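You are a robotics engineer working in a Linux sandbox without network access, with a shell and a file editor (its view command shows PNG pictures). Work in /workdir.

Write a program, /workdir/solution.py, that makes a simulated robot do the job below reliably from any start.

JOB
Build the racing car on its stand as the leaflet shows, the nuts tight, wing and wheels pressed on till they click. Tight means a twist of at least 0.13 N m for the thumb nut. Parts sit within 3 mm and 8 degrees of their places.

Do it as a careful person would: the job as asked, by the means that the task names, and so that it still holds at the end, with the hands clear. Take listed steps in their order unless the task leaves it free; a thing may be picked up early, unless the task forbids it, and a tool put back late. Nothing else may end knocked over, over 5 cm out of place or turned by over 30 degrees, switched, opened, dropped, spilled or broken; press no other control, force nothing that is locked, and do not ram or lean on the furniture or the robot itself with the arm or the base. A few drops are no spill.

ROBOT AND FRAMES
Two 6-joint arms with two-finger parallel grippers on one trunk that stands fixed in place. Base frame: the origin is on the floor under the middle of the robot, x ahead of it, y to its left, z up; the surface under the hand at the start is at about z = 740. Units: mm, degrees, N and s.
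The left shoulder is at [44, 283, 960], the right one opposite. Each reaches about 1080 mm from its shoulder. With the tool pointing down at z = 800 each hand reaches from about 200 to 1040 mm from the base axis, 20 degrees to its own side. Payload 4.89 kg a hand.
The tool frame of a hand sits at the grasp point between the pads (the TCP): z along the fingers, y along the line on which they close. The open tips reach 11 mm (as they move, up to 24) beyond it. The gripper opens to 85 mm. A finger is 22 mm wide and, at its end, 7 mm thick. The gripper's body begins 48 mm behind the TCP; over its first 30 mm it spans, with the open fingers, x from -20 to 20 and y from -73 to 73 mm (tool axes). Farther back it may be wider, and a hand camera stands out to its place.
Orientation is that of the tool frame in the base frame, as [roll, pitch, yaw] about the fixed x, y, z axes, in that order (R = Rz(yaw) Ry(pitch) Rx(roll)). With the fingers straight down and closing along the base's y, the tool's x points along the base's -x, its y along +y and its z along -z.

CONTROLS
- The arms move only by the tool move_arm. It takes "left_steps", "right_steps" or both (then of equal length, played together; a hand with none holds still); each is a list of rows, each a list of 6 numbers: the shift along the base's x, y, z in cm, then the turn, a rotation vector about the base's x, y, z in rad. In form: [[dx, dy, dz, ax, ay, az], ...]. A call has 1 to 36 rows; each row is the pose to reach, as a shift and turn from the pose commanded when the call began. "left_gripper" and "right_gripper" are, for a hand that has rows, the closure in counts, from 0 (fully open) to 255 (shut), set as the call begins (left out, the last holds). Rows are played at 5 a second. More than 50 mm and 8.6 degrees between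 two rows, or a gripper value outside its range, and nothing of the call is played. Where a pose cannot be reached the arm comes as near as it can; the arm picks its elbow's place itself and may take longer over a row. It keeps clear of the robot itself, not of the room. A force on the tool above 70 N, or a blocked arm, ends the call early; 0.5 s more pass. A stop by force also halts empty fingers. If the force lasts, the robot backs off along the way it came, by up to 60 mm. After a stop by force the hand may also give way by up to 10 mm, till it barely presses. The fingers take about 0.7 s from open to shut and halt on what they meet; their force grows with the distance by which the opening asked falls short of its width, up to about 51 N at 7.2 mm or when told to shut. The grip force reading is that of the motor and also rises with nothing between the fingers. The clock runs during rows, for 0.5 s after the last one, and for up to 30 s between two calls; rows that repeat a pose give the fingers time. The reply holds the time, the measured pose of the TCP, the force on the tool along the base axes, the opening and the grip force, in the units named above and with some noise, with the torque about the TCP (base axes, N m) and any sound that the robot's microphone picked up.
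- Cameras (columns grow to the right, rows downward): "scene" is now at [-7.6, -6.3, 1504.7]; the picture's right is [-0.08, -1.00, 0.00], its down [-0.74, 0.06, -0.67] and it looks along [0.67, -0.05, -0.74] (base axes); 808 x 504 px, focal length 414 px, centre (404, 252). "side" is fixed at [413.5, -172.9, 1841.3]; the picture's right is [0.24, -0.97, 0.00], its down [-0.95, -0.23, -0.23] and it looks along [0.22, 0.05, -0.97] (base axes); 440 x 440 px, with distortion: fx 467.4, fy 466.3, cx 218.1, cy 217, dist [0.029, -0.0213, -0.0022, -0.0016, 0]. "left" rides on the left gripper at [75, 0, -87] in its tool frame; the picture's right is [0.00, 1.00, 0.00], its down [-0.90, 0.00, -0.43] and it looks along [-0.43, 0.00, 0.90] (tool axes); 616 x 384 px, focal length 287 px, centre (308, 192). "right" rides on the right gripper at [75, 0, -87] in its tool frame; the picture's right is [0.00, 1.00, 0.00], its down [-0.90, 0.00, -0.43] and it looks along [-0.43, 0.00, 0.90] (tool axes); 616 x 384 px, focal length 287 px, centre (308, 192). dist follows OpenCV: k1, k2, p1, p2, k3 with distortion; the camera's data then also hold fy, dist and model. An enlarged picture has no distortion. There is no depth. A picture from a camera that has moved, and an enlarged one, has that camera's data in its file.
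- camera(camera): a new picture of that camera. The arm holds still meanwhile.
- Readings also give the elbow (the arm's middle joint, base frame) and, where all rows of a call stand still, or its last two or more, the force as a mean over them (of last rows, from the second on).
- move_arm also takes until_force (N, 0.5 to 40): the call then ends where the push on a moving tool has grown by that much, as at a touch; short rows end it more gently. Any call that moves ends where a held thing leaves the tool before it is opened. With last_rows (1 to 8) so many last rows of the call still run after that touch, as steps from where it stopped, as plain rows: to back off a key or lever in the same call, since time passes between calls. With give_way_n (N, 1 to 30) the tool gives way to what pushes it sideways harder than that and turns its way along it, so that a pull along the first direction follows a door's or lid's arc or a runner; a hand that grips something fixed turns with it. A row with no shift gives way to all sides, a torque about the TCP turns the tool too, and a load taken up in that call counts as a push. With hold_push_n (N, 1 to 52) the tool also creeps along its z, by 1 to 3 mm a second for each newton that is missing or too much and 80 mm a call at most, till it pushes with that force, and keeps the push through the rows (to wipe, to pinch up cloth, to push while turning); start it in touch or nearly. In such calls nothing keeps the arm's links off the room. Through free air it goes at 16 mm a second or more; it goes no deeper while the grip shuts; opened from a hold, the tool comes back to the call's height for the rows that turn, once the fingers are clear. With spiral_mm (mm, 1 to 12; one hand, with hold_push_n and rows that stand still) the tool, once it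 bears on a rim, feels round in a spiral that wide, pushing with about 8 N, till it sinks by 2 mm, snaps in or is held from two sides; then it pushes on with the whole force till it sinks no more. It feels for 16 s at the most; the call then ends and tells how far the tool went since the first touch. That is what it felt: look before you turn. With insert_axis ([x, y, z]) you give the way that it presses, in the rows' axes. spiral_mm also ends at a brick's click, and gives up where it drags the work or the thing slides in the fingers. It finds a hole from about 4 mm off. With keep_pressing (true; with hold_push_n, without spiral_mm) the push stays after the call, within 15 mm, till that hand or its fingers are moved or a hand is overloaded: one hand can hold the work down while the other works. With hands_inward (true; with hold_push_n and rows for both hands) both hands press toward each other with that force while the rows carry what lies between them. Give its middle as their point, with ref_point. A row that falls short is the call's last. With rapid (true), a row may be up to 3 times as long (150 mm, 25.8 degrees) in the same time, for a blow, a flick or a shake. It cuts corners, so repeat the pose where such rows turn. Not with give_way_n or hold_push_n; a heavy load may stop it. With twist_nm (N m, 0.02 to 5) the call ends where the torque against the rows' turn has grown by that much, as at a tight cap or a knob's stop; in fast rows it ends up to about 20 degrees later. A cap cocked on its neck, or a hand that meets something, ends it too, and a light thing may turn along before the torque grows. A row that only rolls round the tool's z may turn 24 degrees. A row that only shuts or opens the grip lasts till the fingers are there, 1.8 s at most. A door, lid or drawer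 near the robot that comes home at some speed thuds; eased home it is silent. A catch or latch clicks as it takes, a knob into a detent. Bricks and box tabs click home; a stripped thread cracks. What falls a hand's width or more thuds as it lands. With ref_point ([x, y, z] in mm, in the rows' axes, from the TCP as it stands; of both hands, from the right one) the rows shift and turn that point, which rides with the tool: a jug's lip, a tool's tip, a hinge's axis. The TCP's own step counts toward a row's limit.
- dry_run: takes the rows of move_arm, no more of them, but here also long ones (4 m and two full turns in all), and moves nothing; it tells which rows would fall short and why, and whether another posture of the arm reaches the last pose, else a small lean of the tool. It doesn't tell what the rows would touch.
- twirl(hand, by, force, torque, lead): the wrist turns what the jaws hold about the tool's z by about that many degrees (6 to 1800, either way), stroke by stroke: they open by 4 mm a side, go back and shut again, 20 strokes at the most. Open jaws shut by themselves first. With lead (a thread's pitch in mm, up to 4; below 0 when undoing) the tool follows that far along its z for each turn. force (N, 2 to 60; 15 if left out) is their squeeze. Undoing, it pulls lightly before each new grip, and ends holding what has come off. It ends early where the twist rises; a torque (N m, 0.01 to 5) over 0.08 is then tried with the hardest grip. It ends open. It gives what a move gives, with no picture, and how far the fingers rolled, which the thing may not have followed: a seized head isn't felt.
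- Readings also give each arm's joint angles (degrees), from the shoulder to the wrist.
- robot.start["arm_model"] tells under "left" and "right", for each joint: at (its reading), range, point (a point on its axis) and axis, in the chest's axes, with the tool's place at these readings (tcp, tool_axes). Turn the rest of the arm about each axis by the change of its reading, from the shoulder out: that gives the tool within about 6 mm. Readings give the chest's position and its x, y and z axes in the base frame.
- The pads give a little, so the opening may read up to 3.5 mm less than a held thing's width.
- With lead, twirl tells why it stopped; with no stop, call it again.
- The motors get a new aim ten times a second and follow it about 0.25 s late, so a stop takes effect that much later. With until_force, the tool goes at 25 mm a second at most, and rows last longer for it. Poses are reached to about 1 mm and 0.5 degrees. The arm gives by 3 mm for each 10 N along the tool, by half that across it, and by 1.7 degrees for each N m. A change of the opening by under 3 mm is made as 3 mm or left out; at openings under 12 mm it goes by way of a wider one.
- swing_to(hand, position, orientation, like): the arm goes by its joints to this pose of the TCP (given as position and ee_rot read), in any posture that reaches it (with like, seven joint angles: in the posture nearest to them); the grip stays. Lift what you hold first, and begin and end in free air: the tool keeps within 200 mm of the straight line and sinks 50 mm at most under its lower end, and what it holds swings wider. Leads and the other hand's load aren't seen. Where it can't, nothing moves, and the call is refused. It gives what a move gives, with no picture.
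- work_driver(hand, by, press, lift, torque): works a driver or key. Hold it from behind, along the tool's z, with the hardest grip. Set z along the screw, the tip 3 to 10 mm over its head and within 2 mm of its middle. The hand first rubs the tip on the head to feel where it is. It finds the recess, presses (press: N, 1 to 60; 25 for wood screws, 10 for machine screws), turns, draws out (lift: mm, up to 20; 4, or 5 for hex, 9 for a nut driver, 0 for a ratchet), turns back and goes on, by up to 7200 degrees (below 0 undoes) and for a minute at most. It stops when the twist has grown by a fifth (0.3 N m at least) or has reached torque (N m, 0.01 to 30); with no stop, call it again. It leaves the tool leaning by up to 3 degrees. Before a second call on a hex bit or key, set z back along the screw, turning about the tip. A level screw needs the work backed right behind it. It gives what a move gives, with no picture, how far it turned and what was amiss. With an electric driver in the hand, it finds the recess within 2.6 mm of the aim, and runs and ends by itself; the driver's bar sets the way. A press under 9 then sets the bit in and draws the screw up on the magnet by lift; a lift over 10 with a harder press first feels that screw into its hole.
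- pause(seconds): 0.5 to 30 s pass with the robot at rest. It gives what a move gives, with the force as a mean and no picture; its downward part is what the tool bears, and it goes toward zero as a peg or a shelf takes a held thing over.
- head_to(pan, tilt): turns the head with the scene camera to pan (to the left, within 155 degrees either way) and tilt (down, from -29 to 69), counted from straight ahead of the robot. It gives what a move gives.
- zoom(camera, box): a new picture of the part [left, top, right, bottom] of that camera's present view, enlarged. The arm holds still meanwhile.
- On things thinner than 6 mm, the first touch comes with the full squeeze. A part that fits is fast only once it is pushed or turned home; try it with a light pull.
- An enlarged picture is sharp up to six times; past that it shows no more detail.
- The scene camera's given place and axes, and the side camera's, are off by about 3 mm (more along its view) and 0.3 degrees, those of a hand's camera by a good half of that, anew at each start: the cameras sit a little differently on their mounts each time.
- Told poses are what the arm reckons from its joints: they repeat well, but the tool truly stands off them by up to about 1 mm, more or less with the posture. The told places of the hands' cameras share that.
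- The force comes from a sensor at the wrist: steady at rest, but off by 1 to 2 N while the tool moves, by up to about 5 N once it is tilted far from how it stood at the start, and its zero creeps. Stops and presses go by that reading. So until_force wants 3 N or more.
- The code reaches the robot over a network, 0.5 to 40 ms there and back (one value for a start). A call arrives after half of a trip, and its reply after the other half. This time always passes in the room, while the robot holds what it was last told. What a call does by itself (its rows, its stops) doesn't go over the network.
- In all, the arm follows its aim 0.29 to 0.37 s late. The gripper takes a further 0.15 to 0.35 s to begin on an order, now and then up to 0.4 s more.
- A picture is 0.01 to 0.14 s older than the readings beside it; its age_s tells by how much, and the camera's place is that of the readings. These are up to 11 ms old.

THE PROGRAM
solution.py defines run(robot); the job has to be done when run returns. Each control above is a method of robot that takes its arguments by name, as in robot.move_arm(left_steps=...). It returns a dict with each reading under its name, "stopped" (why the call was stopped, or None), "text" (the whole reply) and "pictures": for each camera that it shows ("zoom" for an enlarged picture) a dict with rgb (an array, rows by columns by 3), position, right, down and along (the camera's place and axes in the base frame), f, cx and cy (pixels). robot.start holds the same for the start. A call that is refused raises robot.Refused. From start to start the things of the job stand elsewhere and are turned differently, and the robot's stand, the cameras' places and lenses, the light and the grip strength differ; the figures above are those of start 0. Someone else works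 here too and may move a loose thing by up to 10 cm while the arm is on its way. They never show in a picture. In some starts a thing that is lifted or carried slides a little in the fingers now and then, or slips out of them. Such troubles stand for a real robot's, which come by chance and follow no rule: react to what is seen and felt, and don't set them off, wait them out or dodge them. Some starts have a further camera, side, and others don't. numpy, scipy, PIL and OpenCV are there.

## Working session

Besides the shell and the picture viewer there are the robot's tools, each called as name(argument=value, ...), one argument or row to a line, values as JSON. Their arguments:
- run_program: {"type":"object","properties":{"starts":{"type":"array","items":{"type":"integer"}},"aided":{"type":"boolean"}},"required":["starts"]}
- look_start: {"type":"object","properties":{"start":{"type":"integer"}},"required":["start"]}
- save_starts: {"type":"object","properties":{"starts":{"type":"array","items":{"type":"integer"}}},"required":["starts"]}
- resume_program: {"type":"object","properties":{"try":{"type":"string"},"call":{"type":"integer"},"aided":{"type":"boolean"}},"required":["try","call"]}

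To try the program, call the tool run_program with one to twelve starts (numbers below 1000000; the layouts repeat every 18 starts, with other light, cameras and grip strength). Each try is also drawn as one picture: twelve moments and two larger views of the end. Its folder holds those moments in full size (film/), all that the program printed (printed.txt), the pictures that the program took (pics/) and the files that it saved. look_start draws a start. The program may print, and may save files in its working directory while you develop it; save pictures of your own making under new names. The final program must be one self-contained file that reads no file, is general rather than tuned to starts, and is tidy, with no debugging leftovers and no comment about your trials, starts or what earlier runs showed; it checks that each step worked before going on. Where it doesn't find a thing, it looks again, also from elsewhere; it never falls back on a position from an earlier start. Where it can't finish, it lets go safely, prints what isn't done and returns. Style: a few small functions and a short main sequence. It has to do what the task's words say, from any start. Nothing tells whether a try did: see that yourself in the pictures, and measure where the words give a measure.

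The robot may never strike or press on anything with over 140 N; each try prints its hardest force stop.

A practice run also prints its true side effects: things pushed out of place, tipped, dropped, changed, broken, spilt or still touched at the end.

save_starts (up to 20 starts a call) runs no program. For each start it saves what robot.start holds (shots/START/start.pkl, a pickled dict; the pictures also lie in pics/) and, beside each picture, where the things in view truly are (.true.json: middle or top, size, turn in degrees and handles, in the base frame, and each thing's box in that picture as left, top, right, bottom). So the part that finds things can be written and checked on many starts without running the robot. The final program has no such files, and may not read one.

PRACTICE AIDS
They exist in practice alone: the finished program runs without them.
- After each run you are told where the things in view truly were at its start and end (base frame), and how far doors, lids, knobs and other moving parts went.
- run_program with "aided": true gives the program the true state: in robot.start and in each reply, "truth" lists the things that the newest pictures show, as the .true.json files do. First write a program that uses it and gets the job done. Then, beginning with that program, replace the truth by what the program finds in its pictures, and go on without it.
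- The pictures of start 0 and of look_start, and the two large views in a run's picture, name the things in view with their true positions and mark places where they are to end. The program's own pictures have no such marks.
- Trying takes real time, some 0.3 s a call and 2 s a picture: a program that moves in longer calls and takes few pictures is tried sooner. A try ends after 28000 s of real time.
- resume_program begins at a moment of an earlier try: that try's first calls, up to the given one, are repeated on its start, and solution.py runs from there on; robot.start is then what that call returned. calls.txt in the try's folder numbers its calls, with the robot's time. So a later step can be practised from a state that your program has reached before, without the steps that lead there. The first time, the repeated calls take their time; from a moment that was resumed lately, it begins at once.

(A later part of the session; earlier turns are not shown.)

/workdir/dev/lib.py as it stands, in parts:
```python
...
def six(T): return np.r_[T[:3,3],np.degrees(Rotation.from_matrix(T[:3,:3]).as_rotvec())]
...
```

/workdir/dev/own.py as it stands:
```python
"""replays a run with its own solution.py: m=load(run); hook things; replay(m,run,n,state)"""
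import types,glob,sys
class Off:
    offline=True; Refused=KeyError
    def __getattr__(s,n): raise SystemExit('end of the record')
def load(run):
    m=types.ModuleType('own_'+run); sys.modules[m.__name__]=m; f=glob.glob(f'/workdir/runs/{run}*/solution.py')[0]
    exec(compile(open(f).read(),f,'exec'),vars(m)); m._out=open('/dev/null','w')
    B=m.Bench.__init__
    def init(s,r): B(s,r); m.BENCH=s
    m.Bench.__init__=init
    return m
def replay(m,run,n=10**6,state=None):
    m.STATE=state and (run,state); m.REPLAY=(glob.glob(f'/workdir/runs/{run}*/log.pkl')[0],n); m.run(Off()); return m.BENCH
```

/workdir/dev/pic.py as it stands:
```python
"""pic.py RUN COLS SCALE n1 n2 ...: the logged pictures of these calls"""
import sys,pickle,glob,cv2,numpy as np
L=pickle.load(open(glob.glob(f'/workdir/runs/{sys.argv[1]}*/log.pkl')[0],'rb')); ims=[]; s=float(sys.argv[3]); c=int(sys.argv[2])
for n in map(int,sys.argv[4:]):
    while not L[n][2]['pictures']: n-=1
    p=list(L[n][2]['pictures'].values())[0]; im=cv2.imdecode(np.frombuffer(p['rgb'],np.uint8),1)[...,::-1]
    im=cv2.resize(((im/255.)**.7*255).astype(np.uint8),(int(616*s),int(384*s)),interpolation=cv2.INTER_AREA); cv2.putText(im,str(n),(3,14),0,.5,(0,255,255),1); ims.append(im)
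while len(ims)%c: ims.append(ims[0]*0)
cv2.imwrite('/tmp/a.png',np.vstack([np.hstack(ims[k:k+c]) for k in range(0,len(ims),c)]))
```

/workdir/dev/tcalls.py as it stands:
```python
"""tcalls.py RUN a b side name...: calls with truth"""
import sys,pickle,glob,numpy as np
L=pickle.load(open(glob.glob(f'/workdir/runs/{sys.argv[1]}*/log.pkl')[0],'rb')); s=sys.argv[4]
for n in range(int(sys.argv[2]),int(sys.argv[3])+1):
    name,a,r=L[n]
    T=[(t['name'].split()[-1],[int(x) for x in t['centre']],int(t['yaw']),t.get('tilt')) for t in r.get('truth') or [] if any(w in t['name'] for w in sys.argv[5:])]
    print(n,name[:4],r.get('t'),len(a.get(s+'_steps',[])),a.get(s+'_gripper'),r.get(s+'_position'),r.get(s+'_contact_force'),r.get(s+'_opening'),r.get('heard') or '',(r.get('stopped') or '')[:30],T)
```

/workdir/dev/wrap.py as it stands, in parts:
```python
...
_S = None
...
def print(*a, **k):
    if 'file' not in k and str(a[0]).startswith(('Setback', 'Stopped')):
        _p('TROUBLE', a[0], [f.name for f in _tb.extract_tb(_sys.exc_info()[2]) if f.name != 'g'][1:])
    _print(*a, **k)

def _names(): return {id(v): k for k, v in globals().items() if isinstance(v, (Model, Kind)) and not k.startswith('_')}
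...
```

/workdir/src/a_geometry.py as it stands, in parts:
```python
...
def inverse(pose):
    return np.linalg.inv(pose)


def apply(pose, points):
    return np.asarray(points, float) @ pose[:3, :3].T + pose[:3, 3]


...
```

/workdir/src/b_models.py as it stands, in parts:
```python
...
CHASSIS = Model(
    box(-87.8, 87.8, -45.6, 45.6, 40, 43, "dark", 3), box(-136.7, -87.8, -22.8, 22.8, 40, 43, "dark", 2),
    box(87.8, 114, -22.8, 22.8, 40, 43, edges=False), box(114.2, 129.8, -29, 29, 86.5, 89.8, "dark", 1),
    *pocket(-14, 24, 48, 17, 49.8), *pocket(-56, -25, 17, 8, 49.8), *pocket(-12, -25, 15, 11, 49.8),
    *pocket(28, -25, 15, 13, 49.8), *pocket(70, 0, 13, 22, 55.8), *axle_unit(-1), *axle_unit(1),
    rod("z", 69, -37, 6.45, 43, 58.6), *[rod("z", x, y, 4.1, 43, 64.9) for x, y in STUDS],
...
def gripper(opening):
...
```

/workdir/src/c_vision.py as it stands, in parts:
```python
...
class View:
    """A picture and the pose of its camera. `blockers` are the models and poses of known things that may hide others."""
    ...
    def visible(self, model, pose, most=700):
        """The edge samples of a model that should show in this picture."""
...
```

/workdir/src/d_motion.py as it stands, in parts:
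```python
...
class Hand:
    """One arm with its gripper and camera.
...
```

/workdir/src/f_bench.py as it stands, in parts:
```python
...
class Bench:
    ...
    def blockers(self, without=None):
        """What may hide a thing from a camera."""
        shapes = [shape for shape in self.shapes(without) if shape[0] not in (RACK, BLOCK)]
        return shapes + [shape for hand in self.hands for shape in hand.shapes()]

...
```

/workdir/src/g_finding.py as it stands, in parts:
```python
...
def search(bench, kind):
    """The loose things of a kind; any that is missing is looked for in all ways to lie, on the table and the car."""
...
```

```bash
cd /workdir/dev; export OMP_NUM_THREADS=1; python3 pic.py 051_start80 4 0.6 364 365 373 374 399 400 440 441; cp /tmp/a.png /tmp/b.png; python3 - <<'E'
import pickle,glob
L=pickle.load(open('/workdir/runs/051_start83/log.pkl','rb'))
print([(n,L[n][0]) for n in range(556,572)])
L=pickle.load(open('/workdir/runs/051_start80/log.pkl','rb'))
for n in (34,100,248,274,354,365,374,383,391,400,412,422,441):
    print(n,[(t['centre'],t['yaw'],t['tilt']) for t in L[n][2].get('truth') or [] if t['name']=='car chassis'])
E
python3 pic.py 051_start83 3 0.6 564 567 570 558 559 560; head -3 ../runs/051_start80/log.txt | cut -c1-250; grep ' car ' ../runs/051_start80/log.txt | head -20
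```

```text
[(556, 'zoom'), (557, 'move_arm'), (558, 'zoom'), (559, 'zoom'), (560, 'zoom'), (561, 'zoom'), (562, 'move_arm'), (563, 'pause'), (564, 'zoom'), (565, 'move_arm'), (566, 'pause'), (567, 'zoom'), (568, 'move_arm'), (569, 'pause'), (570, 'zoom'), (571, 'move_arm')]
34 []
100 [([614.0, 110.0, 811.0], -90.0, 0)]
248 [([613.0, 110.0, 810.0], -90.0, 0)]
274 [([615.0, 110.0, 810.0], -90.0, 0)]
354 [([614.0, 110.0, 810.0], -90.0, 0)]
365 [([614.0, 110.0, 810.0], -90.0, 0)]
374 [([614.0, 110.0, 810.0], -90.0, 0)]
383 []
391 []
400 []
412 [([614.0, 110.0, 810.0], -90.0, 0)]
422 [([589.0, 110.0, 810.0], -90.0, 0)]
441 []
[32 44s] car [618.3 110.3 741.1  -0. ] leaflet y -0.0 [array([ 0.33,  0.75, -0.89, -0.09,  0.02,  0.16]), array([-0.59, -0.72, -1.76, -0.1 , -0.02,  0.08])]
[37 49s] spot wheel [[553.0, 314.0, 776.0, -153.0], [478.0, 278.0, 776.0, -153.0], [508.0, 217.0, 776.0, 25.0], [583.0, 254.0, 776.0, 25.0]] 8.6s
[37 49s] spot battery [[735.0, 342.0, 740.0, 82.0]] 2.1s
[32 44s] car [618.3 110.3 741.1  -0. ] leaflet y -0.0 [array([ 0.33,  0.75, -0.89, -0.09,  0.02,  0.16]), array([-0.59, -0.72, -1.76, -0.1 , -0.02,  0.08])]
[99 156s]   car left [-1.32 -0.58 -0.74 -0.    0.01 -0.02] 0.69
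[109 169s]   car left [-1.03 -0.62 -0.75 -0.04  0.01 -0.14] 0.71
[143 228s]   car left [-1.23 -0.35 -0.71 -0.02  0.03 -0.11] 0.72
[153 241s]   car left [-1.27 -0.67 -0.67 -0.01 -0.   -0.13] 0.70
[164 258s]   car left [-1.49 -0.62 -0.66 -0.04  0.02 -0.13] 0.71
[172 268s]   car left [-1.7  -0.5  -0.75 -0.08  0.03 -0.13] 0.64
[183 288s]   car left [-1.61 -0.23 -0.8  -0.04  0.01 -0.14] 0.64
[193 302s]   car left [-1.36  0.21 -0.57 -0.03 -0.01  0.19] 0.65
[205 323s]   car left [-1.41 -0.14 -0.82 -0.02  0.01  0.23] 0.63
[214 335s]   car left [-1.37 -0.05 -0.8   0.    0.05  0.25] 0.67
[226 356s]   car left [-1.46  0.95 -0.16  0.88  0.42  0.32] 0.65
[235 368s]   car left [-1.83  0.73 -0.45  0.87  0.45  0.29] 0.62
[248 395s]   car right [-1.37  1.04 -0.26  0.8   0.36  0.34] 0.61
[257 405s]   car right [-1.98  0.74 -0.32  0.75  0.29  0.7 ] 0.60
[274 590s]   car right [ 0.01  1.04 -0.49  0.68  0.22  0.49] 0.63
[308 656s]   car left [-0.28  0.36 -0.36  0.64  0.2   0.57] 0.59
[325 842s]   car left [-1.07 -0.1  -0.25  0.57  0.19  0.5 ] 0.65
[344 877s]   car right [-0.28  0.3  -0.16  0.55  0.14  0.57] 0.64
[354 891s]   car right [-0.06  0.27 -0.12  0.55  0.09  0.55] 0.62
```

View /tmp/b.png

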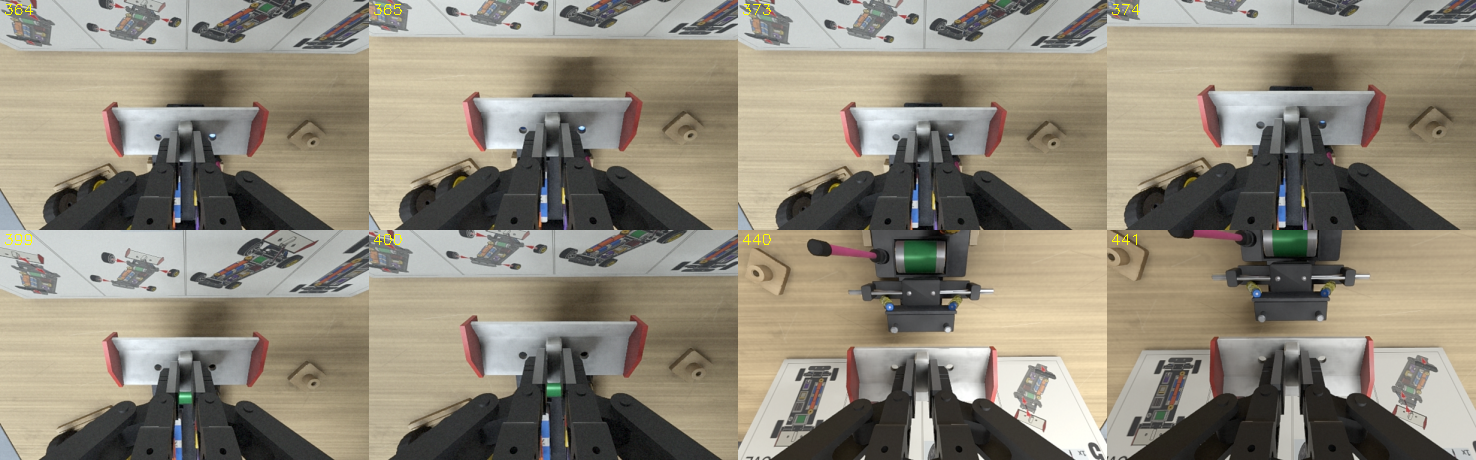

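View /tmp/a.png

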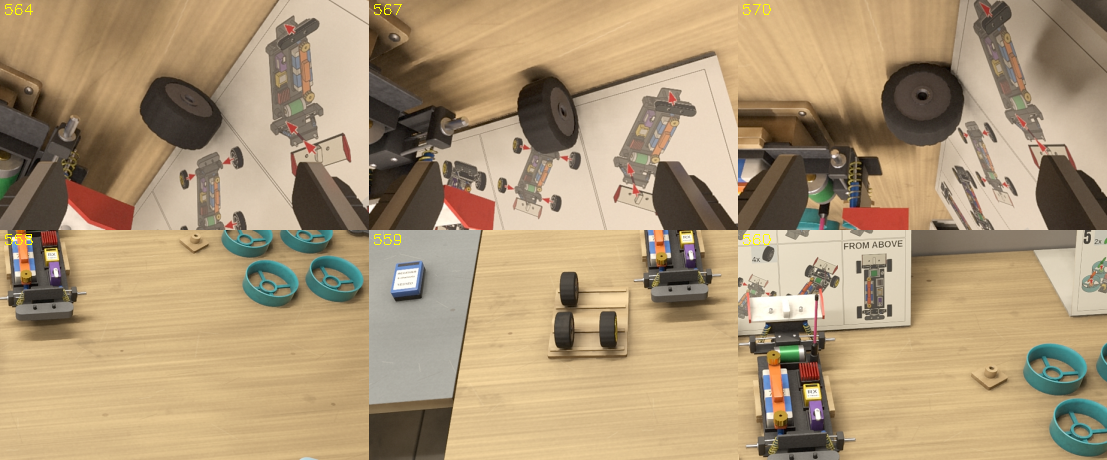

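```bash
cd /workdir/dev
for f in ../runs/0{25,45,47,51}*/log.txt; do n=$(grep -c 'slipped out' $f); echo "== $f picks $(grep -c picked $f) slips $n"; grep -A8 'TROUBLE.*slipped out' $f | python3 -c "
import sys,re
cur=None
for l in sys.stdin:
    m=re.search(r'the (.*) slipped out.*\[(.*)\]',l)
    if m: cur=m.group(1); print('  ',l.split(']')[0][1:].split()[0],cur,m.group(2).replace(chr(39),'')[-50:],end=' -> ')
    elif cur and 'confirm '+cur in l: print(re.sub(' +',' ',l.split('confirm')[1].strip())[:140]); cur=None
print()
"; done; cat xdrop.py t_flip.py
```

```text
== ../runs/025_start18/log.txt picks 18 slips 0

== ../runs/025_start21/log.txt picks 15 slips 0

== ../runs/025_start25/log.txt picks 16 slips 0

== ../runs/025_start31/log.txt picks 34 slips 2
   266 thumb nut , fetch, pick, draw_back, move, follow, check_load -> thumb nut right True 0.78 [680.3 -59.4 752.9 11.6] moved [ 13. 180.] true-est [-1.3 -1.6 -0.5] yaw -31.0 tilt 0
   466 thumb nut >, set_aside, put_down, travel, follow, check_load -> thumb nut left True 0.78 [507.7 -1.9 752.9 11. ] moved [ 1.6 11.9] true-est [-2.7 1.9 -0.5] yaw 134.0 tilt 0

== ../runs/045_start36/log.txt picks 13 slips 0

== ../runs/045_start43/log.txt picks 16 slips 0

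== ../runs/045_start50/log.txt picks 16 slips 1
   354 aerial , fetch, pick, draw_back, move, follow, check_load -> aerial 0 True 0.51 [ 790.4 -333.4 748. 16.4] moved [ 1.2 14.2] true-est [0.6 0.4 0. ] yaw -69.0 tilt 1

== ../runs/045_start53/log.txt picks 18 slips 2
   231 thumb nut >, set_aside, put_down, travel, follow, check_load -> thumb nut 0 False 0.00 [649.8 -2.1 740. -1.1] moved [0. 0.] true-est [ 42.2 107.1 2.5] yaw -12.0 tilt 90
   267 thumb nut , fetch, pick, draw_back, move, follow, check_load -> thumb nut 0 True 0.57 [507.6 -28.1 740. -1. ] moved [1.2 1.1] true-est [-0.6 -0.9 -0.5] yaw 104.0 tilt 0

== ../runs/047_start54/log.txt picks 20 slips 0

== ../runs/047_start55/log.txt picks 22 slips 0

== ../runs/047_start56/log.txt picks 19 slips 3
   438 aerial , fetch, pick, draw_back, move, follow, check_load -> aerial 0 False 0.28 v3 [ 603.6 -258.6 759.6 -3.7] moved [0. 0.] true-est [ 10.2 -70.3 -75.6] yaw -25.0 tilt 92
   731 aerial recover, put_down, travel, follow, check_load -> aerial 92 True 0.61 v2 [405.4 -44.9 745.8 9.8] moved [30.9 90.3] true-est [-0.6 0. -0.2] yaw 11.0 tilt 92
   1109 wing , fetch, pick, draw_back, move, follow, check_load -> wing 0 True 0.79 v2 [ 610.8 -181.6 740. 90.5] moved [6.4 0.3] true-est [ 0.2 -0.4 -0.1] yaw 1.0 tilt 0

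== ../runs/047_start58/log.txt picks 2 slips 1
   105 chassis t_aside, pick, draw_back, move, follow, check_load -> chassis 0 True 0.62 v2 [763.9 56.5 741.8 -1.1] moved [4.9 1.1] true-est [-0.3 0.3 0.2] yaw -91.0 tilt 2

== ../runs/047_start59/log.txt picks 18 slips 0

== ../runs/047_start60/log.txt picks 20 slips 0

== ../runs/051_start74/log.txt picks 6 slips 1
   187 bumper >, set_aside, put_down, travel, follow, check_load -> bumper 0 False 0.35 v3 [ 425.8 -175.1 764.7 -88.3] moved [0. 0.] true-est [ 66.2 72.1 -18.9] yaw -148.0 tilt 84

== ../runs/051_start75/log.txt picks 15 slips 0

== ../runs/051_start76/log.txt picks 20 slips 5
   107 chassis d, set_aside, put_down, travel, follow, check_load -> chassis 0 True 0.66 v2 [554.5 -36.5 700. 81.8] moved [8.3 8.1] true-est [ 0. -1. 1.] yaw -8.0 tilt 0
   478 aerial , fetch, pick, draw_back, move, follow, check_load -> aerial 0 True 0.60 v2 [ 755. -221.6 748. 7.6] moved [ 11.7 178.8] true-est [ 0. -0.4 -0. ] yaw -136.0 tilt 0
   493 aerial , fetch, pick, draw_back, move, follow, check_load -> aerial 6 True 0.57 v3 [ 755. -220.3 749.4 19.7] moved [ 11.5 168.1] true-est [ 0.7 -1.1 -1.1] yaw -164.0 tilt 5
   557 wing , fetch, pick, draw_back, move, follow, check_load -> wing 0 True 0.75 v2 [437.1 -20.4 740. 177.1] moved [9.6 2.7] true-est [-0.1 0.1 -0.1] yaw 87.0 tilt 0
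   642 wheel , fetch, pick, draw_back, move, follow, check_load -> wheel 0 True 0.66 v2 [740.9 287.8 776. 2.5] moved [8.5 3.5] true-est [0.1 1.2 0. ] yaw -178.0 tilt 90

== ../runs/051_start80/log.txt picks 18 slips 2
   541 wing , fetch, pick, draw_back, move, follow, check_load -> wing 0 True 0.77 v2 [422.3 108.4 740. 175.4] moved [4.3 3.8] true-est [-0.4 0.1 -0. ] yaw 85.0 tilt 0
   633 wing _back, recover, put_down, move, follow, check_load -> 
== ../runs/051_start82/log.txt picks 28 slips 4
   256 chassis chassis, pick, draw_back, move, follow, check_load -> chassis 0 True 0.67 v2 [468.4 -79.9 700. 88.1] moved [2.1 2.1] true-est [-0.3 -0.7 1. ] yaw -2.0 tilt 0
   495 thumb nut fit, insert, travel, follow, check_load -> thumb nut 180 True 0.70 v2 [ 586.1 -295.2 752.9 -1.4] moved [ 28.2 179.9] true-est [-0.1 0.2 -0.5] yaw 160.0 tilt 180
   512 thumb nut >, set_aside, put_down, travel, follow, check_load -> thumb nut 180 True 0.71 v2 [ 554.4 -127.2 752.9 9.2] moved [30.1 79.2] true-est [-0.4 0.2 -0.5] yaw 94.0 tilt 180
   553 thumb nut >, set_aside, put_down, travel, follow, check_load -> thumb nut 180 True 0.71 v2 [519.7 -71.3 752.9 14.6] moved [40.5 27.9] true-est [ 0.3 0.3 -0.5] yaw 86.0 tilt 180

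== ../runs/051_start83/log.txt picks 19 slips 1
   550 wheel fit, insert, travel, follow, check_load -> wheel 0 False 0.15 v2 [635.4 4.2 779.7 175.7] moved [0. 0.] true-est [-9.4 84.8 -3.7] yaw -4.0 tilt 90


# ---- experiment: lets each part fall once, near its seat
_rng = np.random.default_rng()
_dropped, _insert = [], insert
DROP = globals().get('DROP', 'car')
def insert(bench, hand, seat):
    kind = hand.load.kind
    key = (kind, round(seat[0, 3]), round(seat[1, 3]))
    if kind is chassis or key in _dropped or kind.name in globals().get('SKIP', ()): return _insert(bench, hand, seat)
    _dropped.append(key)
    hover = outward(kind, bench.place(kind, seat), kind.travel + 12) @ hand.hold
    if DROP == 'car':
        spot = shift(*_rng.uniform(-14, 14, 2), _rng.uniform(22, 45)) @ hover if _rng.random() < .6 else hover
        travel(bench, hand, spot)
    else:
        poses = route(bench, hand, hover, hand.width); poses = poses[:max(2, len(poses) // 3)]
        hand.follow(poses)
    hand.grip(hand.width + 8); hand.grip(0)
    _p('DROPPED', kind.name, _true(kind, hand.carried().middle))
    raise Trouble('dropped on purpose')
_persist = persist
def persist(bench, job, *details):
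    for attempt in range(5):
        try:
            if attempt: recover(bench)
            return job(bench, *details)
        except (Trouble, bench.robot.Refused) as trouble:
            print(f"Setback: {trouble}.")
    _p('GIVEN UP', details[0].name if details else job.__name__)
    if any(h.load for h in bench.hands) or not details or details[0] in (strap, nut, battery): raise Hopeless('x')
"""each kind in each rest on an empty table: chain of moves to the seat"""
import sys; args=sys.argv[1:]; sys.argv=sys.argv[:1]
from t_plan import *
import lib
def fake_spots(bench,kind,ways,most):
    shapes, margin = bench.shapes() + [(CHASSIS, bench.stand)], 32
    places = sorted(product(range(-380, 40, 20), range(-320, 321, 20)), key=lambda p: np.hypot(p[0] + 150, 0.8 * p[1]))
    for way in ways:
        poses = (shift(*bench.stand[:2, 3] + place, TABLE) @ turn("z", yaw) @ way for place, yaw in product(places, (0, 90, -90, 180, 45, -45, 135, -135)))
        yield from islice(filter(lambda pose: not any(collide(kind.model, pose, *shape, margin) for shape in shapes), poses), most)
lib.free_spots=fake_spots
lean=lambda T:round(np.degrees(np.arccos(min(1,-T[2,2]))))
def settle(kind,pose):
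    rest=max((r for r,_ in kind.rests[bool(kind.holder):]),key=lambda r:max((r@t)[2,:3]@pose[2,:3] for t in kind.twins))
    return rest
for kind in KINDS:
    if args and not any(a in kind.name for a in args): continue
    i=[k for k,_ in STEPS].index(kind); seat=STEPS[i][1]
    for ri,(rest,_) in enumerate(kind.rests):
        if ri==0: continue
        res=[]; t0=time.time()
        for (x,y),yaw in (((560,-200),20),((760,200),115)):
            b=bench_of(9); b.fitted=STEPS[:i]; t=Thing(kind,shift(x,y,740)@turn('z',yaw)@rest,True); b.loose=[t]; out=''
            hands=[h for h in b.hands if kind is not wheel or h.sign*seat[1,3]>0]
            for step in range(5):
                if g:=plan_grasp(b,t,[b.car.pose@seat],hands,True): out+=f'OK{lean(g.tool)}/{lean(g.goal@g.hold)}'; break
                g=plan_move(b,t)
                if not g: out+='STUCK'; break
                low=apply(g.goal,kind.model.corners)[:,2].min()-740
                out+=f'{round(kind.tumbled(t.pose))}>{round(kind.tumbled(g.goal))}({lean(g.tool)}/{lean(g.goal@g.hold)}{f" h{low:.0f}" if low>1 else ""}) '
                if low>1:
                    better=[r for r,_ in kind.rests[bool(kind.holder):] if kind.tumbled(r)<kind.tumbled(t.pose)-30]
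                    r=max(better,key=lambda r:max((r@tw)[2,:3]@g.goal[2,:3] for tw in kind.twins))
                    t.pose=shift(*g.goal[:2,3],740)@turn('z',heading(g.goal))@r
                else: t.pose=g.goal
            else: out+='LOOP'
            res.append(out)
        print(kind.name,ri,' || '.join(res),f'{time.time()-t0:.0f}s',flush=True)
```

```bash
cd /workdir/dev; export OMP_NUM_THREADS=1; cat t_plan.py | head -40; (timeout 560 python3 t_flip.py battery strap bumper wheel aerial > /tmp/f1.txt 2>&1 &) ; timeout 560 python3 t_flip.py wing servo motor controller receiver nut > /tmp/f2.txt 2>&1; sleep 5; cat /tmp/f1.txt /tmp/f2.txt
```

```text
from lib import *
class R:
    start=pickle.load(open('../shots/0/start.pkl','rb'))
K=dict(zip(TR,(controller,receiver,servo,motor,battery,strap,nut,aerial,wing,bumper,wheel)))
cal=pickle.load(open('cal2.pkl','rb'))
def bench_of(s):
    b=Bench(R); L=log(s); C=cal[s,'left'][0]; C=shift(round((C[0,3]-17)/50)*50+17,round((C[1,3]-10)/50)*50+10,740)
    v=b.head.view(L[0],np.eye(4)); t=L[0]; v.pose=shift(*t['position']); v.pose[:3,:3]=np.c_[t['right'],t['down'],t['along']]
    lf=likeness(v,LEAFLET,'white',[C],150)[0][1]
    b.stand=C; b.car=Thing(chassis,C,True); b.fixtures=[(STAND,C),(LEAFLET,C@shift(y=lf[1,3]-C[1,3]))]
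    b.loose=[Thing(K[n],P,True) for n,P in truths(L)]
    return b
if __name__=='__main__':
  for s in map(int,sys.argv[1:]):
    b=bench_of(s); out=[]; t0=time.time()
    for kind,seats in STEPS:
        for seat in [seats]:
            hands=b.hands if kind is not wheel else [b.hands[int(seat[1,3]<0)]]
            T=[t for t in b.loose if t.kind is kind]; G=[(t,plan_grasp(b,t,[b.car.pose@seat],hands,True)) for t in T]
            ok=[(strain(g.hand,g.tool),i) for i,(t,g) in enumerate(G) if g]
            if ok:
                t,g=G[min(ok)[1]]; lean=lambda T:round(np.degrees(np.arccos(min(1,-T[2,2]))))
                a,c=lean(g.tool),lean(g.goal@g.hold)
                if a or c: out.append(f'{kind.name}:{g.hand.side[0]}{a}/{c}')
            elif T:
                t=T[0]; g=plan_grasp(b,t,[shift(b.stand[0,3]-dx,b.stand[1,3]-20,740)@turn('z',y)@kind.rests[bool(kind.holder)][0] for y in(0,90,180,-90) for dx in(240,300)],b.hands)
                out.append(f'**{kind.name}:'+(f'move{g.hand.side[0]}{round(np.degrees(np.arccos(min(1,-g.tool[2,2]))))}' if g else 'BURIED'))
            else: continue
            b.loose.remove(t); b.fixtures+=t.holder(); b.fitted.append((kind,seat))
    print(s,b.stand[:2,3],' '.join(out),round(time.time()-t0),flush=True)
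wheel 1 OK0/0 || 0>0(0/0) OK0/0 3s
wheel 2 90>0(45/47) OK0/0 || 90>0(45/47) OK0/0 52s
wheel 3 OK45/45 || OK30/60 5s
battery 1 90>30(0/60 h4) OK0/0 || 90>30(0/60 h4) OK0/0 4s
battery 2 OK60/30 || OK60/30 3s
battery 3 180>60(60/60 h4) OK60/30 || 180>60(60/60 h4) OK60/30 11s
strap 1 101>45(46/60 h4) OK15/15 || 101>45(46/60 h4) OK15/15 7s
strap 2 180>60(60/60 h4) OK15/15 || 180>60(60/60 h4) OK15/15 10s
aerial 1 STUCK || STUCK 9s
bumper 1 90>45(45/60 h4) OK0/0 || 90>45(45/60 h4) OK0/0 5s
wing 1 90>0(60/30) OK0/0 || OK30/60 4s
wing 2 OK60/30 || OK45/45 1s
wing 3 OK60/30 || OK60/30 0s
wing 4 180>60(60/60 h4) OK45/45 || 180>90(45/45) OK45/45 14s
servo 1 90>0(45/45) OK0/0 || 90>0(30/60 h4) OK0/0 3s
servo 2 90>0(45/45) OK0/0 || 90>0(45/45) OK0/0 2s
servo 3 OK60/30 || OK60/30 1s
servo 4 OK49/30 || 79>0(34/45) OK0/0 3s
motor 1 90>0(45/45) OK0/0 || 90>0(30/60) OK0/0 14s
controller 1 OK60/30 || 90>0(30/60) OK0/0 3s
controller 2 OK60/30 || OK60/30 1s
controller 3 180>90(30/60) OK60/30 || 180>90(30/60) OK60/30 7s
receiver 1 90>0(45/45) 0>0(0/0) OK0/0 || 90>0(30/60) OK0/0 4s
receiver 2 90>0(45/45) 0>0(0/0) OK0/0 || 90>0(45/45) 0>0(0/0) OK0/0 5s
receiver 3 OK60/30 || OK60/30 0s
receiver 4 90>0(45/45) 0>0(0/0) OK0/0 || 90>0(45/45 h4) 0>0(0/0) OK0/0 6s
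receiver 5 180>90(30/60) 90>0(30/60) OK30/30 || 180>90(30/60) 90>0(30/60) OK30/30 7s
thumb nut 1 90>0(45/45 h4) OK0/0 || 90>0(30/60 h4) OK0/0 15s
thumb nut 2 180>90(30/60 h4) 90>0(45/45 h4) OK0/0 || 180>90(30/60 h4) 90>0(45/45 h4) OK0/0 52s
```

```bash
cd /workdir/dev; cat t_car.py; ls -la /tmp/*.pkl 2>/dev/null; ls; df -h /workdir | tail -1; du -sh ../runs
```

```text
"""collects the views of sight_car from a replay"""
from replay import *
import lib,pickle
quiet(); names=lib._names(); out=[]
_sc=lib.sight_car
def sc(bench,hand,*f):
    prior=bench.car.pose; r=_sc(bench,hand,*f)
    if hand.load is not bench.car and np.random.rand()<0.6:
        out.append((len(lib._S.log)-1,[(np.float16(v.rgb),v.focal,v.centre,v.pose,[(names.get(id(m),m),p) for m,p in v.blockers]) for v in r],prior,bench.car.pose))
    return r
lib.sight_car=sc
go(sys.argv[1],state=int(sys.argv[2]))
pickle.dump(out,open(f'/tmp/car_{sys.argv[1]}.pkl','wb')); print(len(out))
-rw-r--r-- 1 agent agent 44954829 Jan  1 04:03 /tmp/M.pkl
-rw-r--r-- 1 agent agent 44833650 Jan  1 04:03 /tmp/P.pkl
-rw-r--r-- 1 agent agent  2647007 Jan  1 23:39 /tmp/b58.pkl
-rw-r--r-- 1 agent agent 67531686 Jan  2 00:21 /tmp/car_047_start59.pkl
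-rw-r--r-- 1 agent agent 48960482 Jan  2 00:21 /tmp/car_047_start60.pkl
-rw-r--r-- 1 agent agent     2172 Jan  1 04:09 /tmp/ch.pkl
-rw-r--r-- 1 agent agent     3038 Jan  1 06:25 /tmp/coarse.pkl
-rw-r--r-- 1 agent agent   199644 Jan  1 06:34 /tmp/det.pkl
-rw-r--r-- 1 agent agent   129231 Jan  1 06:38 /tmp/det0.pkl
-rw-r--r-- 1 agent agent   127011 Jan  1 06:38 /tmp/det9.pkl
-rw-r--r-- 1 agent agent 26977422 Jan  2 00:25 /tmp/hold_045_start36.pkl
-rw-r--r-- 1 agent agent 44013860 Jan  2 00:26 /tmp/hold_045_start50.pkl
-rw-r--r-- 1 agent agent 51113555 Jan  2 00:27 /tmp/hold_047_start54.pkl
-rw-r--r-- 1 agent agent 53953639 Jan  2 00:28 /tmp/hold_047_start55.pkl
-rw-r--r-- 1 agent agent 41175290 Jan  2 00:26 /tmp/hold_047_start56.pkl
-rw-r--r-- 1 agent agent 26427798 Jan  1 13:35 /tmp/s16.pkl
-rw-r--r-- 1 agent agent 20390552 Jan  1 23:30 /tmp/sh.pkl
-rw-r--r-- 1 agent agent     2990 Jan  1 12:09 /tmp/st.pkl
ba.py
build.py
cal.pkl
cal2.pkl
calls.py
dimfit.py
e1.py
e2.py
fit_chassis.py
fit_parts.py
hold_045_start36.pkl
hold_045_start43.pkl
hold_045_start50.pkl
hold_045_start53.pkl
jumps.py
lg.sh
lg2.sh
lib.py
mont.py
own.py
pic.py
rec.pkl
replay.py
slips.py
snap.py
sub.py
t1.py
t2.py
t3.py
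t4.py
t5.py
t6.py
t7.py
t8.py
t9.py
t_cal.py
t_car.py
t_chassis.py
t_det.py
t_det2.py
t_fing.py
t_flip.py
t_hold.py
t_hold2.py
t_lay.py
t_plan.py
t_rec.py
t_show.py
tcalls.py
tr.py
wrap.py
x1.py
x2.py
x3.py
x4.py
x5.py
x6.py
xbump.py
xc.py
xdrop.py
xlib.py
xprobe.py
/dev/vda        252G  9.0G   73G  12% /
6.9G	../runs
```

```bash
cd /workdir/dev; export OMP_NUM_THREADS=1; cat > t_car2.py <<'E'
"""collects the views of sight_car from a replay with the run's own solution"""
from own import *
import pickle,numpy as np
run=sys.argv[1]; m=load(run); names=m._names(); out=[]
_sc=m.sight_car; _look=m.Hand.look; last={}
def look(h,*f):
    last['v']=_look(h,*f); return last['v']
m.Hand.look=look
def sc(bench,hand,*f):
    prior=bench.car.pose; caller=sys._getframe(1).f_code.co_name; bl=None
    try: return _sc(bench,hand,*f)
    finally:
        if hand.load is not bench.car:
            L=m._S.log; tr=next(([t['centre'],t['yaw']] for e in L[::-1] for t in e[2].get('truth') or [] if t['name']=='car chassis'),None)
            now=bench.car.pose; bench.car.pose=prior
            bl=[(names.get(id(mo)) or ('grip',round(next(h.opening for h in bench.hands if m.gripper(round(h.opening)) is mo))),p) for mo,p in bench.blockers()]; bench.car.pose=now
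            out.append(dict(n=len(L)-1,caller=caller,side=hand.side,load=hand.load and hand.load.kind.name,views=[(np.float16(v.rgb),v.focal,v.centre,v.pose) for v in last['v']],blockers=bl,prior=prior,result=now,stand=bench.stand,true=tr))
m.sight_car=sc
replay(m,run)
pickle.dump(out,open(f'/tmp/sc_{run}.pkl','wb')); print(run,len(out))
E
rm /tmp/car_* /tmp/hold_* /tmp/M.pkl /tmp/P.pkl
(for s in 80 75 83; do python3 t_car2.py 051_start$s; done > /tmp/c1.txt 2>&1 &); for s in 76 82; do python3 t_car2.py 051_start$s; done > /tmp/c2.txt 2>&1; cat /tmp/c1.txt /tmp/c2.txt | grep -v Setb
```

```text
Stopped because the car is not where it should be. Not done: wing, bumper, wheel, wheel, wheel, wheel.
051_start80 32
The car is built.
051_start75 43
The car is built.
051_start76 45
The car is built.
051_start82 73
```

```bash
cd /workdir/dev; export OMP_NUM_THREADS=1; cat /tmp/c1.txt | grep -v Setb; ls -la /tmp/sc_*; cat > t_car3.py <<'E'
from lib import *
import lib
def cases(run):
    for c in pickle.load(open(f'/tmp/sc_{run}.pkl','rb')):
        bl=[(gripper(m[1]) if isinstance(m,tuple) else vars(lib)[m],p) for m,p in c['blockers']]
        c['V']=[View(np.float32(r),f,ce,p,bl) for r,f,ce,p in c['views']]; yield c
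if __name__=='__main__':
  for run in sys.argv[1:]:
    print(run)
    for c in cases(run):
        n=[len(v.visible(CHASSIS,c['prior'],5000)) for v in c['V']]; n7=[len(v.visible(CHASSIS,c['prior'])) for v in c['V']]
        e=apply(c['result'],(-3.4,0,0))[:2]-c['true'][0][:2]
        print(' ',c['n'],c['caller'][:6],c['side'][0],(c['load'] or '-')[:7],n,n7,'err',e.round(1),'tilt',six(inverse(c['stand'])@c['result'])[3:5].round(1))
E
python3 t_car3.py 051_start80 051_start82 | sed 's/  */ /g'
```

```text
Stopped because the car is not where it should be. Not done: wing, bumper, wheel, wheel, wheel, wheel.
051_start80 32
The car is built.
051_start75 43
-rw-r--r-- 1 agent agent 119331936 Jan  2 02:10 /tmp/sc_051_start75.pkl
-rw-r--r-- 1 agent agent 123598217 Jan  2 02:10 /tmp/sc_051_start76.pkl
-rw-r--r-- 1 agent agent  88068583 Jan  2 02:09 /tmp/sc_051_start80.pkl
-rw-r--r-- 1 agent agent 204567695 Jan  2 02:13 /tmp/sc_051_start82.pkl
051_start80
 99 insert l control [807, 289] [303, 239] err [-0.4 -0.2] tilt [-0. 0.]
 109 sits l - [1084, 381] [362, 381] err [-0.1 -0.3] tilt [-0. 0.]
 143 insert l receive [900, 125] [266, 125] err [-0.3 -0. ] tilt [-0. 0.]
 153 sits l - [1193, 256] [324, 256] err [ 0.6 -0.3] tilt [-0. -0.]
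 164 insert l servo [736, 286] [221, 204] err [ 0.4 -0.3] tilt [-0. 0.]
 172 sits l - [1044, 440] [266, 383] err [ 0.2 -0.1] tilt [-0.1 0. ]
 183 insert l motor [853, 352] [358, 269] err [0.3 0.1] tilt [-0. 0.]
 193 sits l - [1048, 531] [424, 393] err [0.5 0.5] tilt [-0. -0.]
 205 insert l battery [649, 326] [198, 120] err [0.5 0.2] tilt [-0. 0.]
 214 sits l - [1011, 481] [271, 260] err [0.5 0.3] tilt [0. 0.]
 226 insert l strap [667, 667] [186, 186] err [0.4 1.3] tilt [0.9 0.4]
 235 sits l - [895, 681] [229, 243] err [0.1 1.1] tilt [0.9 0.5]
 248 insert r thumb n [1067, 193] [259, 193] err [0.5 1.4] tilt [0.8 0.4]
 257 insert r thumb n [1022, 194] [261, 194] err [-0.1 1. ] tilt [0.7 0.3]
 274 sits r - [838, 299] [198, 299] err [-0.1 1.4] tilt [0.7 0.2]
 308 insert l thumb n [607, 136] [214, 132] err [-0.4 0.7] tilt [0.6 0.2]
 325 sits l - [918, 288] [289, 268] err [-0.2 0.2] tilt [0.6 0.2]
 344 insert r aerial [967, 679] [291, 292] err [0.6 0.6] tilt [0.6 0.1]
 354 sits r - [1078, 801] [320, 329] err [0.8 0.6] tilt [0.6 0.1]
 365 insert r wing [233, 233] [65, 66] err [-3.6 0.8] tilt [0.6 0.1]
 374 insert r wing [182, 182] [54, 56] err [6.1 0.9] tilt [0.6 0.1]
 383 insert r wing [192, 192] [60, 57] err [5.7 0.6] tilt [0.6 0.1]
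 391 insert r wing [193, 193] [61, 58] err [15.6 0.8] tilt [0.6 0.1]
 400 insert r wing [166, 166] [53, 50] err [26.2 1.3] tilt [0.6 0.1]
 412 straig r - [959] [235] err [27.1 0.7] tilt [0.6 0.1]
 422 straig r - [968] [244] err [25.3 0.8] tilt [ 0. -0.]
 441 insert l wing [680, 609] [378, 393] err [25.3 0.8] tilt [ 0. -0.]
 489 insert l wing [669, 595] [372, 381] err [25.3 0.8] tilt [ 0. -0.]
 517 insert r wing [666, 588] [371, 375] err [25.3 0.8] tilt [ 0. -0.]
 572 insert l wing [681, 607] [374, 392] err [25.3 0.8] tilt [ 0. -0.]
 599 insert r wing [683, 603] [376, 391] err [25.3 0.8] tilt [ 0. -0.]
 627 insert l wing [666, 598] [374, 380] err [25.3 0.8] tilt [ 0. -0.]
051_start82
 293 seat_c r - [1253] [356] err [-0.3 0.4] tilt [-0.2 0.1]
 304 insert r control [788, 275] [298, 225] err [-0.5 0.4] tilt [-0.1 0.1]
 314 sits r - [1089, 377] [362, 377] err [-0.5 0.6] tilt [-0.1 0.1]
 325 insert r receive [915, 128] [277, 128] err [-0.6 0.3] tilt [-0.2 0.2]
 335 sits r - [1203, 261] [322, 261] err [-0.2 0.3] tilt [-0.1 0.1]
 348 insert l servo [744, 287] [215, 209] err [-0.5 0.1] tilt [-0.1 0.1]
 358 sits l - [1036, 443] [263, 383] err [0.1 0.1] tilt [-0.1 -0. ]
 370 insert r motor [858, 356] [362, 272] err [-0.2 0.7] tilt [-0. -0.]
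 380 sits r - [1046, 528] [428, 390] err [-0.4 0.7] tilt [0. 0.]
 416 insert l battery [652, 315] [205, 122] err [-0.3 0.1] tilt [0. 0.1]
 425 insert l battery [617, 309] [190, 120] err [-0.1 0.1] tilt [0. 0.1]
 435 sits l - [1008, 480] [269, 259] err [0.3 0.2] tilt [0. 0.1]
 447 insert l strap [658, 658] [184, 184] err [0. 0.6] tilt [0. 0.1]
 457 sits l - [930, 721] [218, 247] err [0.1 0.2] tilt [0. 0.]
 468 insert l thumb n [776, 279] [212, 221] err [-0.1 0. ] tilt [0. 0.]
 485 sits l - [910, 371] [214, 330] err [-0.3 -0.7] tilt [-0. -0.]
 617 insert r thumb n [649, 87] [246, 87] err [-0.1 0.3] tilt [-0. -0.]
 634 sits r - [788, 232] [284, 232] err [-0.2 0.4] tilt [-0. 0.]
 652 insert r aerial [910, 744] [324, 330] err [-0.8 0. ] tilt [-0. -0.]
 659 sits r - [1042, 881] [359, 377] err [-0.6 0.2] tilt [-0. -0.]
 670 insert r wing [668, 609] [369, 377] err [-0.4 0.5] tilt [-0. 0.]
 679 insert r wing [668, 599] [379, 382] err [-0.6 0.6] tilt [-0. 0.1]
 688 insert r wing [667, 597] [370, 376] err [-0.7 0.6] tilt [-0. 0.1]
 697 insert r wing [668, 597] [371, 375] err [-0.5 0.6] tilt [-0. 0.2]
 706 insert r wing [666, 597] [379, 380] err [-0.4 0.8] tilt [-0. 0.2]
 715 insert r wing [671, 599] [368, 379] err [-0.6 0.4] tilt [-0. 0.2]
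 724 insert r wing [673, 599] [375, 382] err [-0.5 0.5] tilt [-0. 0.2]
 733 insert r wing [670, 600] [383, 379] err [-0.6 0.7] tilt [-0. 0.2]
 742 insert r wing [670, 596] [369, 378] err [-0.6 0.6] tilt [-0. 0.3]
 751 insert r wing [672, 607] [375, 370] err [-0.8 0.3] tilt [-0. 0.3]
 760 insert r wing [666, 598] [372, 383] err [-0.5 0.7] tilt [-0. 0.3]
 769 insert r wing [669, 597] [367, 379] err [-0.4 0.6] tilt [-0. 0.3]
 778 insert r wing [668, 599] [381, 378] err [-0.5 0.4] tilt [-0. 0.3]
 787 insert r wing [667, 596] [370, 375] err [-0.4 0.3] tilt [-0. 0.3]
 794 insert r wing [673, 609] [376, 387] err [0.3 0.4] tilt [-0. 0.3]
 803 insert r wing [666, 599] [376, 382] err [0.3 0.4] tilt [-0. 0.4]
 812 insert r wing [667, 596] [370, 381] err [0.4 0.3] tilt [-0. 0.4]
 821 insert r wing [669, 596] [368, 374] err [0.2 0.4] tilt [-0. 0.4]
 830 insert r wing [664, 597] [375, 382] err [0. 0.6] tilt [-0. 0.4]
 839 insert r wing [672, 607] [376, 369] err [0.1 0.4] tilt [0. 0.4]
 848 insert r wing [665, 598] [374, 383] err [0.1 0.6] tilt [0. 0.4]
 857 insert r wing [663, 595] [368, 378] err [-0.1 0.7] tilt [0. 0.4]
 866 insert r wing [681, 621] [374, 381] err [-0.1 0.7] tilt [0. 0.5]
 875 insert r wing [668, 600] [372, 387] err [0.1 0.4] tilt [0. 0.5]
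 884 insert r wing [672, 601] [374, 381] err [-0.1 0.5] tilt [0. 0.5]
 893 insert r wing [665, 598] [375, 380] err [-0. 0.4] tilt [0. 0.5]
 902 insert r wing [665, 596] [371, 384] err [0. 0.7] tilt [0. 0.5]
 911 insert r wing [653, 600] [366, 374] err [-0.2 0.5] tilt [0. 0.5]
 920 insert r wing [665, 596] [369, 391] err [-0.2 0.6] tilt [0. 0.5]
 927 insert r wing [668, 597] [367, 376] err [0. 0.7] tilt [0. 0.5]
 961 insert l wing [667, 557] [367, 375] err [0.2 0. ] tilt [0. 0.5]
 970 insert l wing [655, 549] [365, 378] err [0.2 0.2] tilt [-0. 0.6]
 977 insert l wing [647, 545] [371, 372] err [0.3 0.3] tilt [-0. 0.6]
 1013 sits l - [662, 422] [362, 340] err [0.4 0.5] tilt [-0. 0.5]
 1025 insert r bumper [564, 324] [171, 158] err [-0.3 0.8] tilt [-0.1 0.5]
 1035 sits r - [933, 424] [248, 255] err [-0.2 1.2] tilt [-0. 0.4]
 1046 insert r wheel [111, 71] [74, 61] err [-0.4 0.6] tilt [-0. 0.4]
 1055 insert r wheel [116, 72] [75, 63] err [-0.2 0.7] tilt [-0. 0.4]
 1064 insert r wheel [113, 71] [75, 67] err [-0.2 0.5] tilt [-0.1 0.3]
 1102 sits r - [617, 173] [157, 173] err [-0.7 0.2] tilt [-0.1 0.3]
 1114 insert l wheel [107, 49] [76, 49] err [-1. -0.4] tilt [-0.1 0.3]
 1123 insert l wheel [107, 45] [73, 45] err [-0.3 -0.4] tilt [-0.1 0.3]
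 1132 insert l wheel [110, 50] [80, 50] err [-1.6 0. ] tilt [-0. 0.3]
 1141 insert l wheel [113, 50] [77, 46] err [-1.3 -0.2] tilt [-0. 0.3]
 1150 insert l wheel [107, 49] [74, 49] err [-1.4 -0.1] tilt [0. 0.3]
 1159 insert l wheel [110, 49] [73, 46] err [-1.2 0. ] tilt [0. 0.3]
 1200 sits l - [615, 157] [140, 157] err [-0.8 -0.6] tilt [0. 0.2]
 1212 insert r wheel [152, 115] [93, 100] err [-0.3 0.2] tilt [0. 0.2]
 1221 insert r wheel [162, 115] [92, 96] err [-0.4 0.2] tilt [-0. 0.2]
 1253 sits r - [720, 194] [192, 194] err [-0.4 0.2] tilt [-0. 0.2]
 1265 insert l wheel [214, 56] [214, 56] err [-0.4 0.8] tilt [-0. 0.2]
 1302 sits l - [658, 165] [283, 165] err [-0.6 0.2] tilt [0. 0.2]
 1306 straig r - [868] [225] err [-0.3 0. ] tilt [-0. 0.1]
```

```bash
cd /workdir/dev; export OMP_NUM_THREADS=1; sed -n '/plan wing seat/,/SEAT wing/p' ../runs/051_start82/log.txt | grep -v ' car \|confirm\|spot' | sed 's/  */ /g; s/array//g' | awk 'NR<16 || NR>60' | cut -c1-150; grep '  left' ../runs/051_start82/log.txt | awk '{n=substr($1,2)+0} n>670 && n<940 {printf "%s(%s %s %s) ", $4,$5,$6,$7}'; echo; python3 tcalls.py 051_start82 672 677 right 'rear wing' 'car chassis'; python3 pic.py 051_start82 2 1 670 961
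```

```text
[659 1445s] plan wing seat ('right', 0, 0, ([0. , 0. , 6.5]), ([789., -38., 831., 1.])) 0.3s
[662 1453s] last look wing True 0.76 [0.3 0.1] true-est [-0.4 0.4 -0. ] yaw 90.0 tilt 0
[666 1461s] picked wing 10.1
[670 1469s] hold 0.67 [-0.26 -0. 0.18 -0.03 -0.65 0.04]
[675 1476s] left 9.21 [0.81 0.46 0. ]
[679 1478s] hold 0.69 [-0.04 0. 0.02 0.02 0.09 -0.01]
[684 1486s] left 9.1 [0.75 0.46 0. ]
[688 1488s] hold 0.70 [ 0.02 0. -0.01 0.01 -0.29 0.01]
[693 1495s] left 8.8 [ 0.93 -0.23 0. ]
[697 1498s] hold 0.70 [-0. -0. 0. 0.01 -0.03 0.01]
[702 1505s] left 9.7 [ 1.23 -0.48 0. ]
[706 1507s] hold 0.70 [ 0. -0. 0. -0.01 0.02 0.01]
[711 1514s] left 9.47 [ 0.75 -0.94 0. ]
[715 1516s] hold 0.68 [-0.01 0. -0.04 0.01 -0.17 -0.03]
[720 1524s] left 9.24 [0.02 0.38 0. ]
[920 1728s] hold 0.67 [-0.01 0. -0.04 0.01 -0.17 -0. ]
[923 1732s] left 10.08 [ 0.6 -2.04 0. ]
[927 1735s] hold 0.68 [ 0. 0.01 0. 0.01 -0.03 -0.02]
[932 1742s] left 10.22 [0.45 1.06 0. ]
[933 1743s] TROUBLE Setback: the wing does not go in. ['fit', 'insert']
[938 1749s] hold 0.67 [ 0.01 -0. 0.01 0.01 0.17 -0.01]
[940 1752s] feel True goal-pose [-0.07 -0.44 -1.75] F [-0.2 -0.7 -0.6]
[948 1764s] plan wing seat ('left', 0, 1, ([0. , 0. , 6.5]), ([789., -38., 830., 1.])) 0.2s
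[953 1777s] last look wing True 0.63 [0.2 0. ] true-est [ 0.5 -0. -0. ] yaw -90.0 tilt 0
[957 1785s] picked wing 10.1
[961 1790s] hold 0.53 [-0.79 -0.01 0.64 -0.13 1.61 0.19]
[966 1797s] left 10.42 [0.42 0.09 0. ]
[970 1799s] hold 0.51 [-0.09 0.01 0.09 0.08 0.31 -0.01]
[973 1804s] left 10.72 [ 0.61 -0.21 0. ]
[977 1806s] hold 0.56 [ 0.52 -0.01 0.19 0.03 -1.68 -0.12]
[982 1814s] left 1.36 [-1.02 0.03 0. ]
[987 1827s] feel False goal-pose [-0.24 -0.47 -0.17] F [ 0.6 -1.6 -0.5]
[990 1830s] sq l [788.1 -38.6 862. ] F[-0.27 -0.07 4.95] r [568.4 -41.8 831.7] F[-0.92 -1.67 4.04]
[994 1835s] sq l [788.7 -38.8 862.2] F[-0.79 0.43 11.86] r [568.3 -41.9 831.6] F[-0.71 -1.16 12.2 ]
[999 1841s] ! move_arm ['heard: snap']
[999 1841s] sq l [788.5 -38.5 861. ] F[-0.36 2.16 25.77] r [568.2 -42. 831.4] F[-0.59 -2. 27.18]
[1000 1842s] sq l [788.5 -38.4 861. ] F[-0.77 1.83 28.17] r [568.2 -42. 831.4] F[-0.9 -2.14 29.3 ]
[1001 1844s] sq l [788.5 -38.4 861. ] F[ 0.34 -1.46 21.66] r [568.2 -42. 831.4] F[ 1.33 1.55 20.58]
[1002 1845s] sq l [788.4 -38.2 861. ] F[ 1.08 -0.59 10.51] r [567.9 -42.6 831.6] F[3.32 3.9 7.41]
[1003 1846s] sq l [788.4 -38.1 861. ] F[ 1.97 -0.36 4.74] r [568.1 -42.5 831.8] F[1.56 2.54 3.67]
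[1004 1847s] sq l [788.4 -38.1 861. ] F[ 2.51 -0.68 2.81] r [568.1 -42.6 831.8] F[1.45 2.32 3.51]
[1005 1848s] sq l [788.4 -38.2 861. ] F[-1.03 0.37 0.8 ] r [568.2 -42.5 831.9] F[-0.1 0.79 2.38]
[1006 1850s] sq l [788.6 -38.2 861. ] F[-1.2 0.32 0.29] r [568.1 -42.5 831.9] F[0.38 0.74 0.28]
[1013 1857s] SEAT wing True 3 0.50 [-0.2 -0.1 0.1 0. -1.5 0.3] true-est [-0.7 0.1 1.2] yaw -89.0 tilt 0
9.21([0.81 0.46 0.) 9.1([0.75 0.46 0.) 8.8([ 0.93 -0.23) 9.7([ 1.23 -0.48) 9.47([ 0.75 -0.94) 9.24([0.02 0.38 0.) 10.27([1.63 0.34 0.) 9.5([ 0.77 -0.39) 9.84([-0.16 0.54 0.) 10.18([ 1.33 -0.75) 9.81([ 0.36 -0.97) 11.57([1.51 1.3 0.) 10.17([1.42 1.11 0.) 10.61([ 0.79 -1.66) 9.44([-0.8 0.57 0.) 9.86([2.47 0.25 0.) 10.41([ 0.72 -1.61) 10.27([0.84 1.57 0.) 10.18([ 2.44 -1.18) 9.33([-0.44 -0.2 0.) 10.41([1.94 1.19 0.) 10.75([ 1.29 -2.41) 10.34([-0.71 1.75 0.) 9.75([2.19 0.83 0.) 9.84([ 0.02 -0.85) 10.33([1.79 1.22 0.) 10.02([ 1.4 -1.59) 9.75([-0.7 0.51 0.) 9.86([2.88 1.09 0.) 10.08([ 0.6 -2.04) 10.22([0.45 1.06 0.) 
672 move 1472.4 2 None [788.7, -37.7, 874.5] [0.2, -0.5, -0.6] 10.1   [('wing', [795, -38, 853], -89, 1), ('chassis', [662, -40, 810], -89, 0)]
673 move 1473.4 2 None [788.6, -38.7, 875.5] [0.0, -1.0, -0.6] 10.1   [('wing', [795, -39, 854], -89, 1), ('chassis', [662, -40, 810], -89, 0)]
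674 move 1474.4 2 None [789.6, -37.4, 874.4] [0.1, -1.4, -0.8] 10.1   [('wing', [796, -38, 853], -89, 1), ('chassis', [662, -40, 810], -89, 0)]
675 move 1476.0 11 None [789.6, -37.6, 871.3] [-0.4, -1.1, -0.1] 10.1  stopped in row 5 (right hand): [('wing', [796, -38, 850], -89, 1), ('chassis', [662, -40, 810], -89, 0)]
676 move 1477.4 4 None [789.5, -37.6, 880.1] [0.2, -1.2, -1.7] 10.1   [('wing', [796, -38, 859], -89, 1), ('chassis', [662, -40, 810], -89, 0)]
677 paus 1478.4 0 None [789.5, -37.6, 880.0] [0.2, -1.3, -1.6] 10.1   [('wing', [796, -38, 859], -89, 1), ('chassis', [662, -40, 810], -89, 0)]
```

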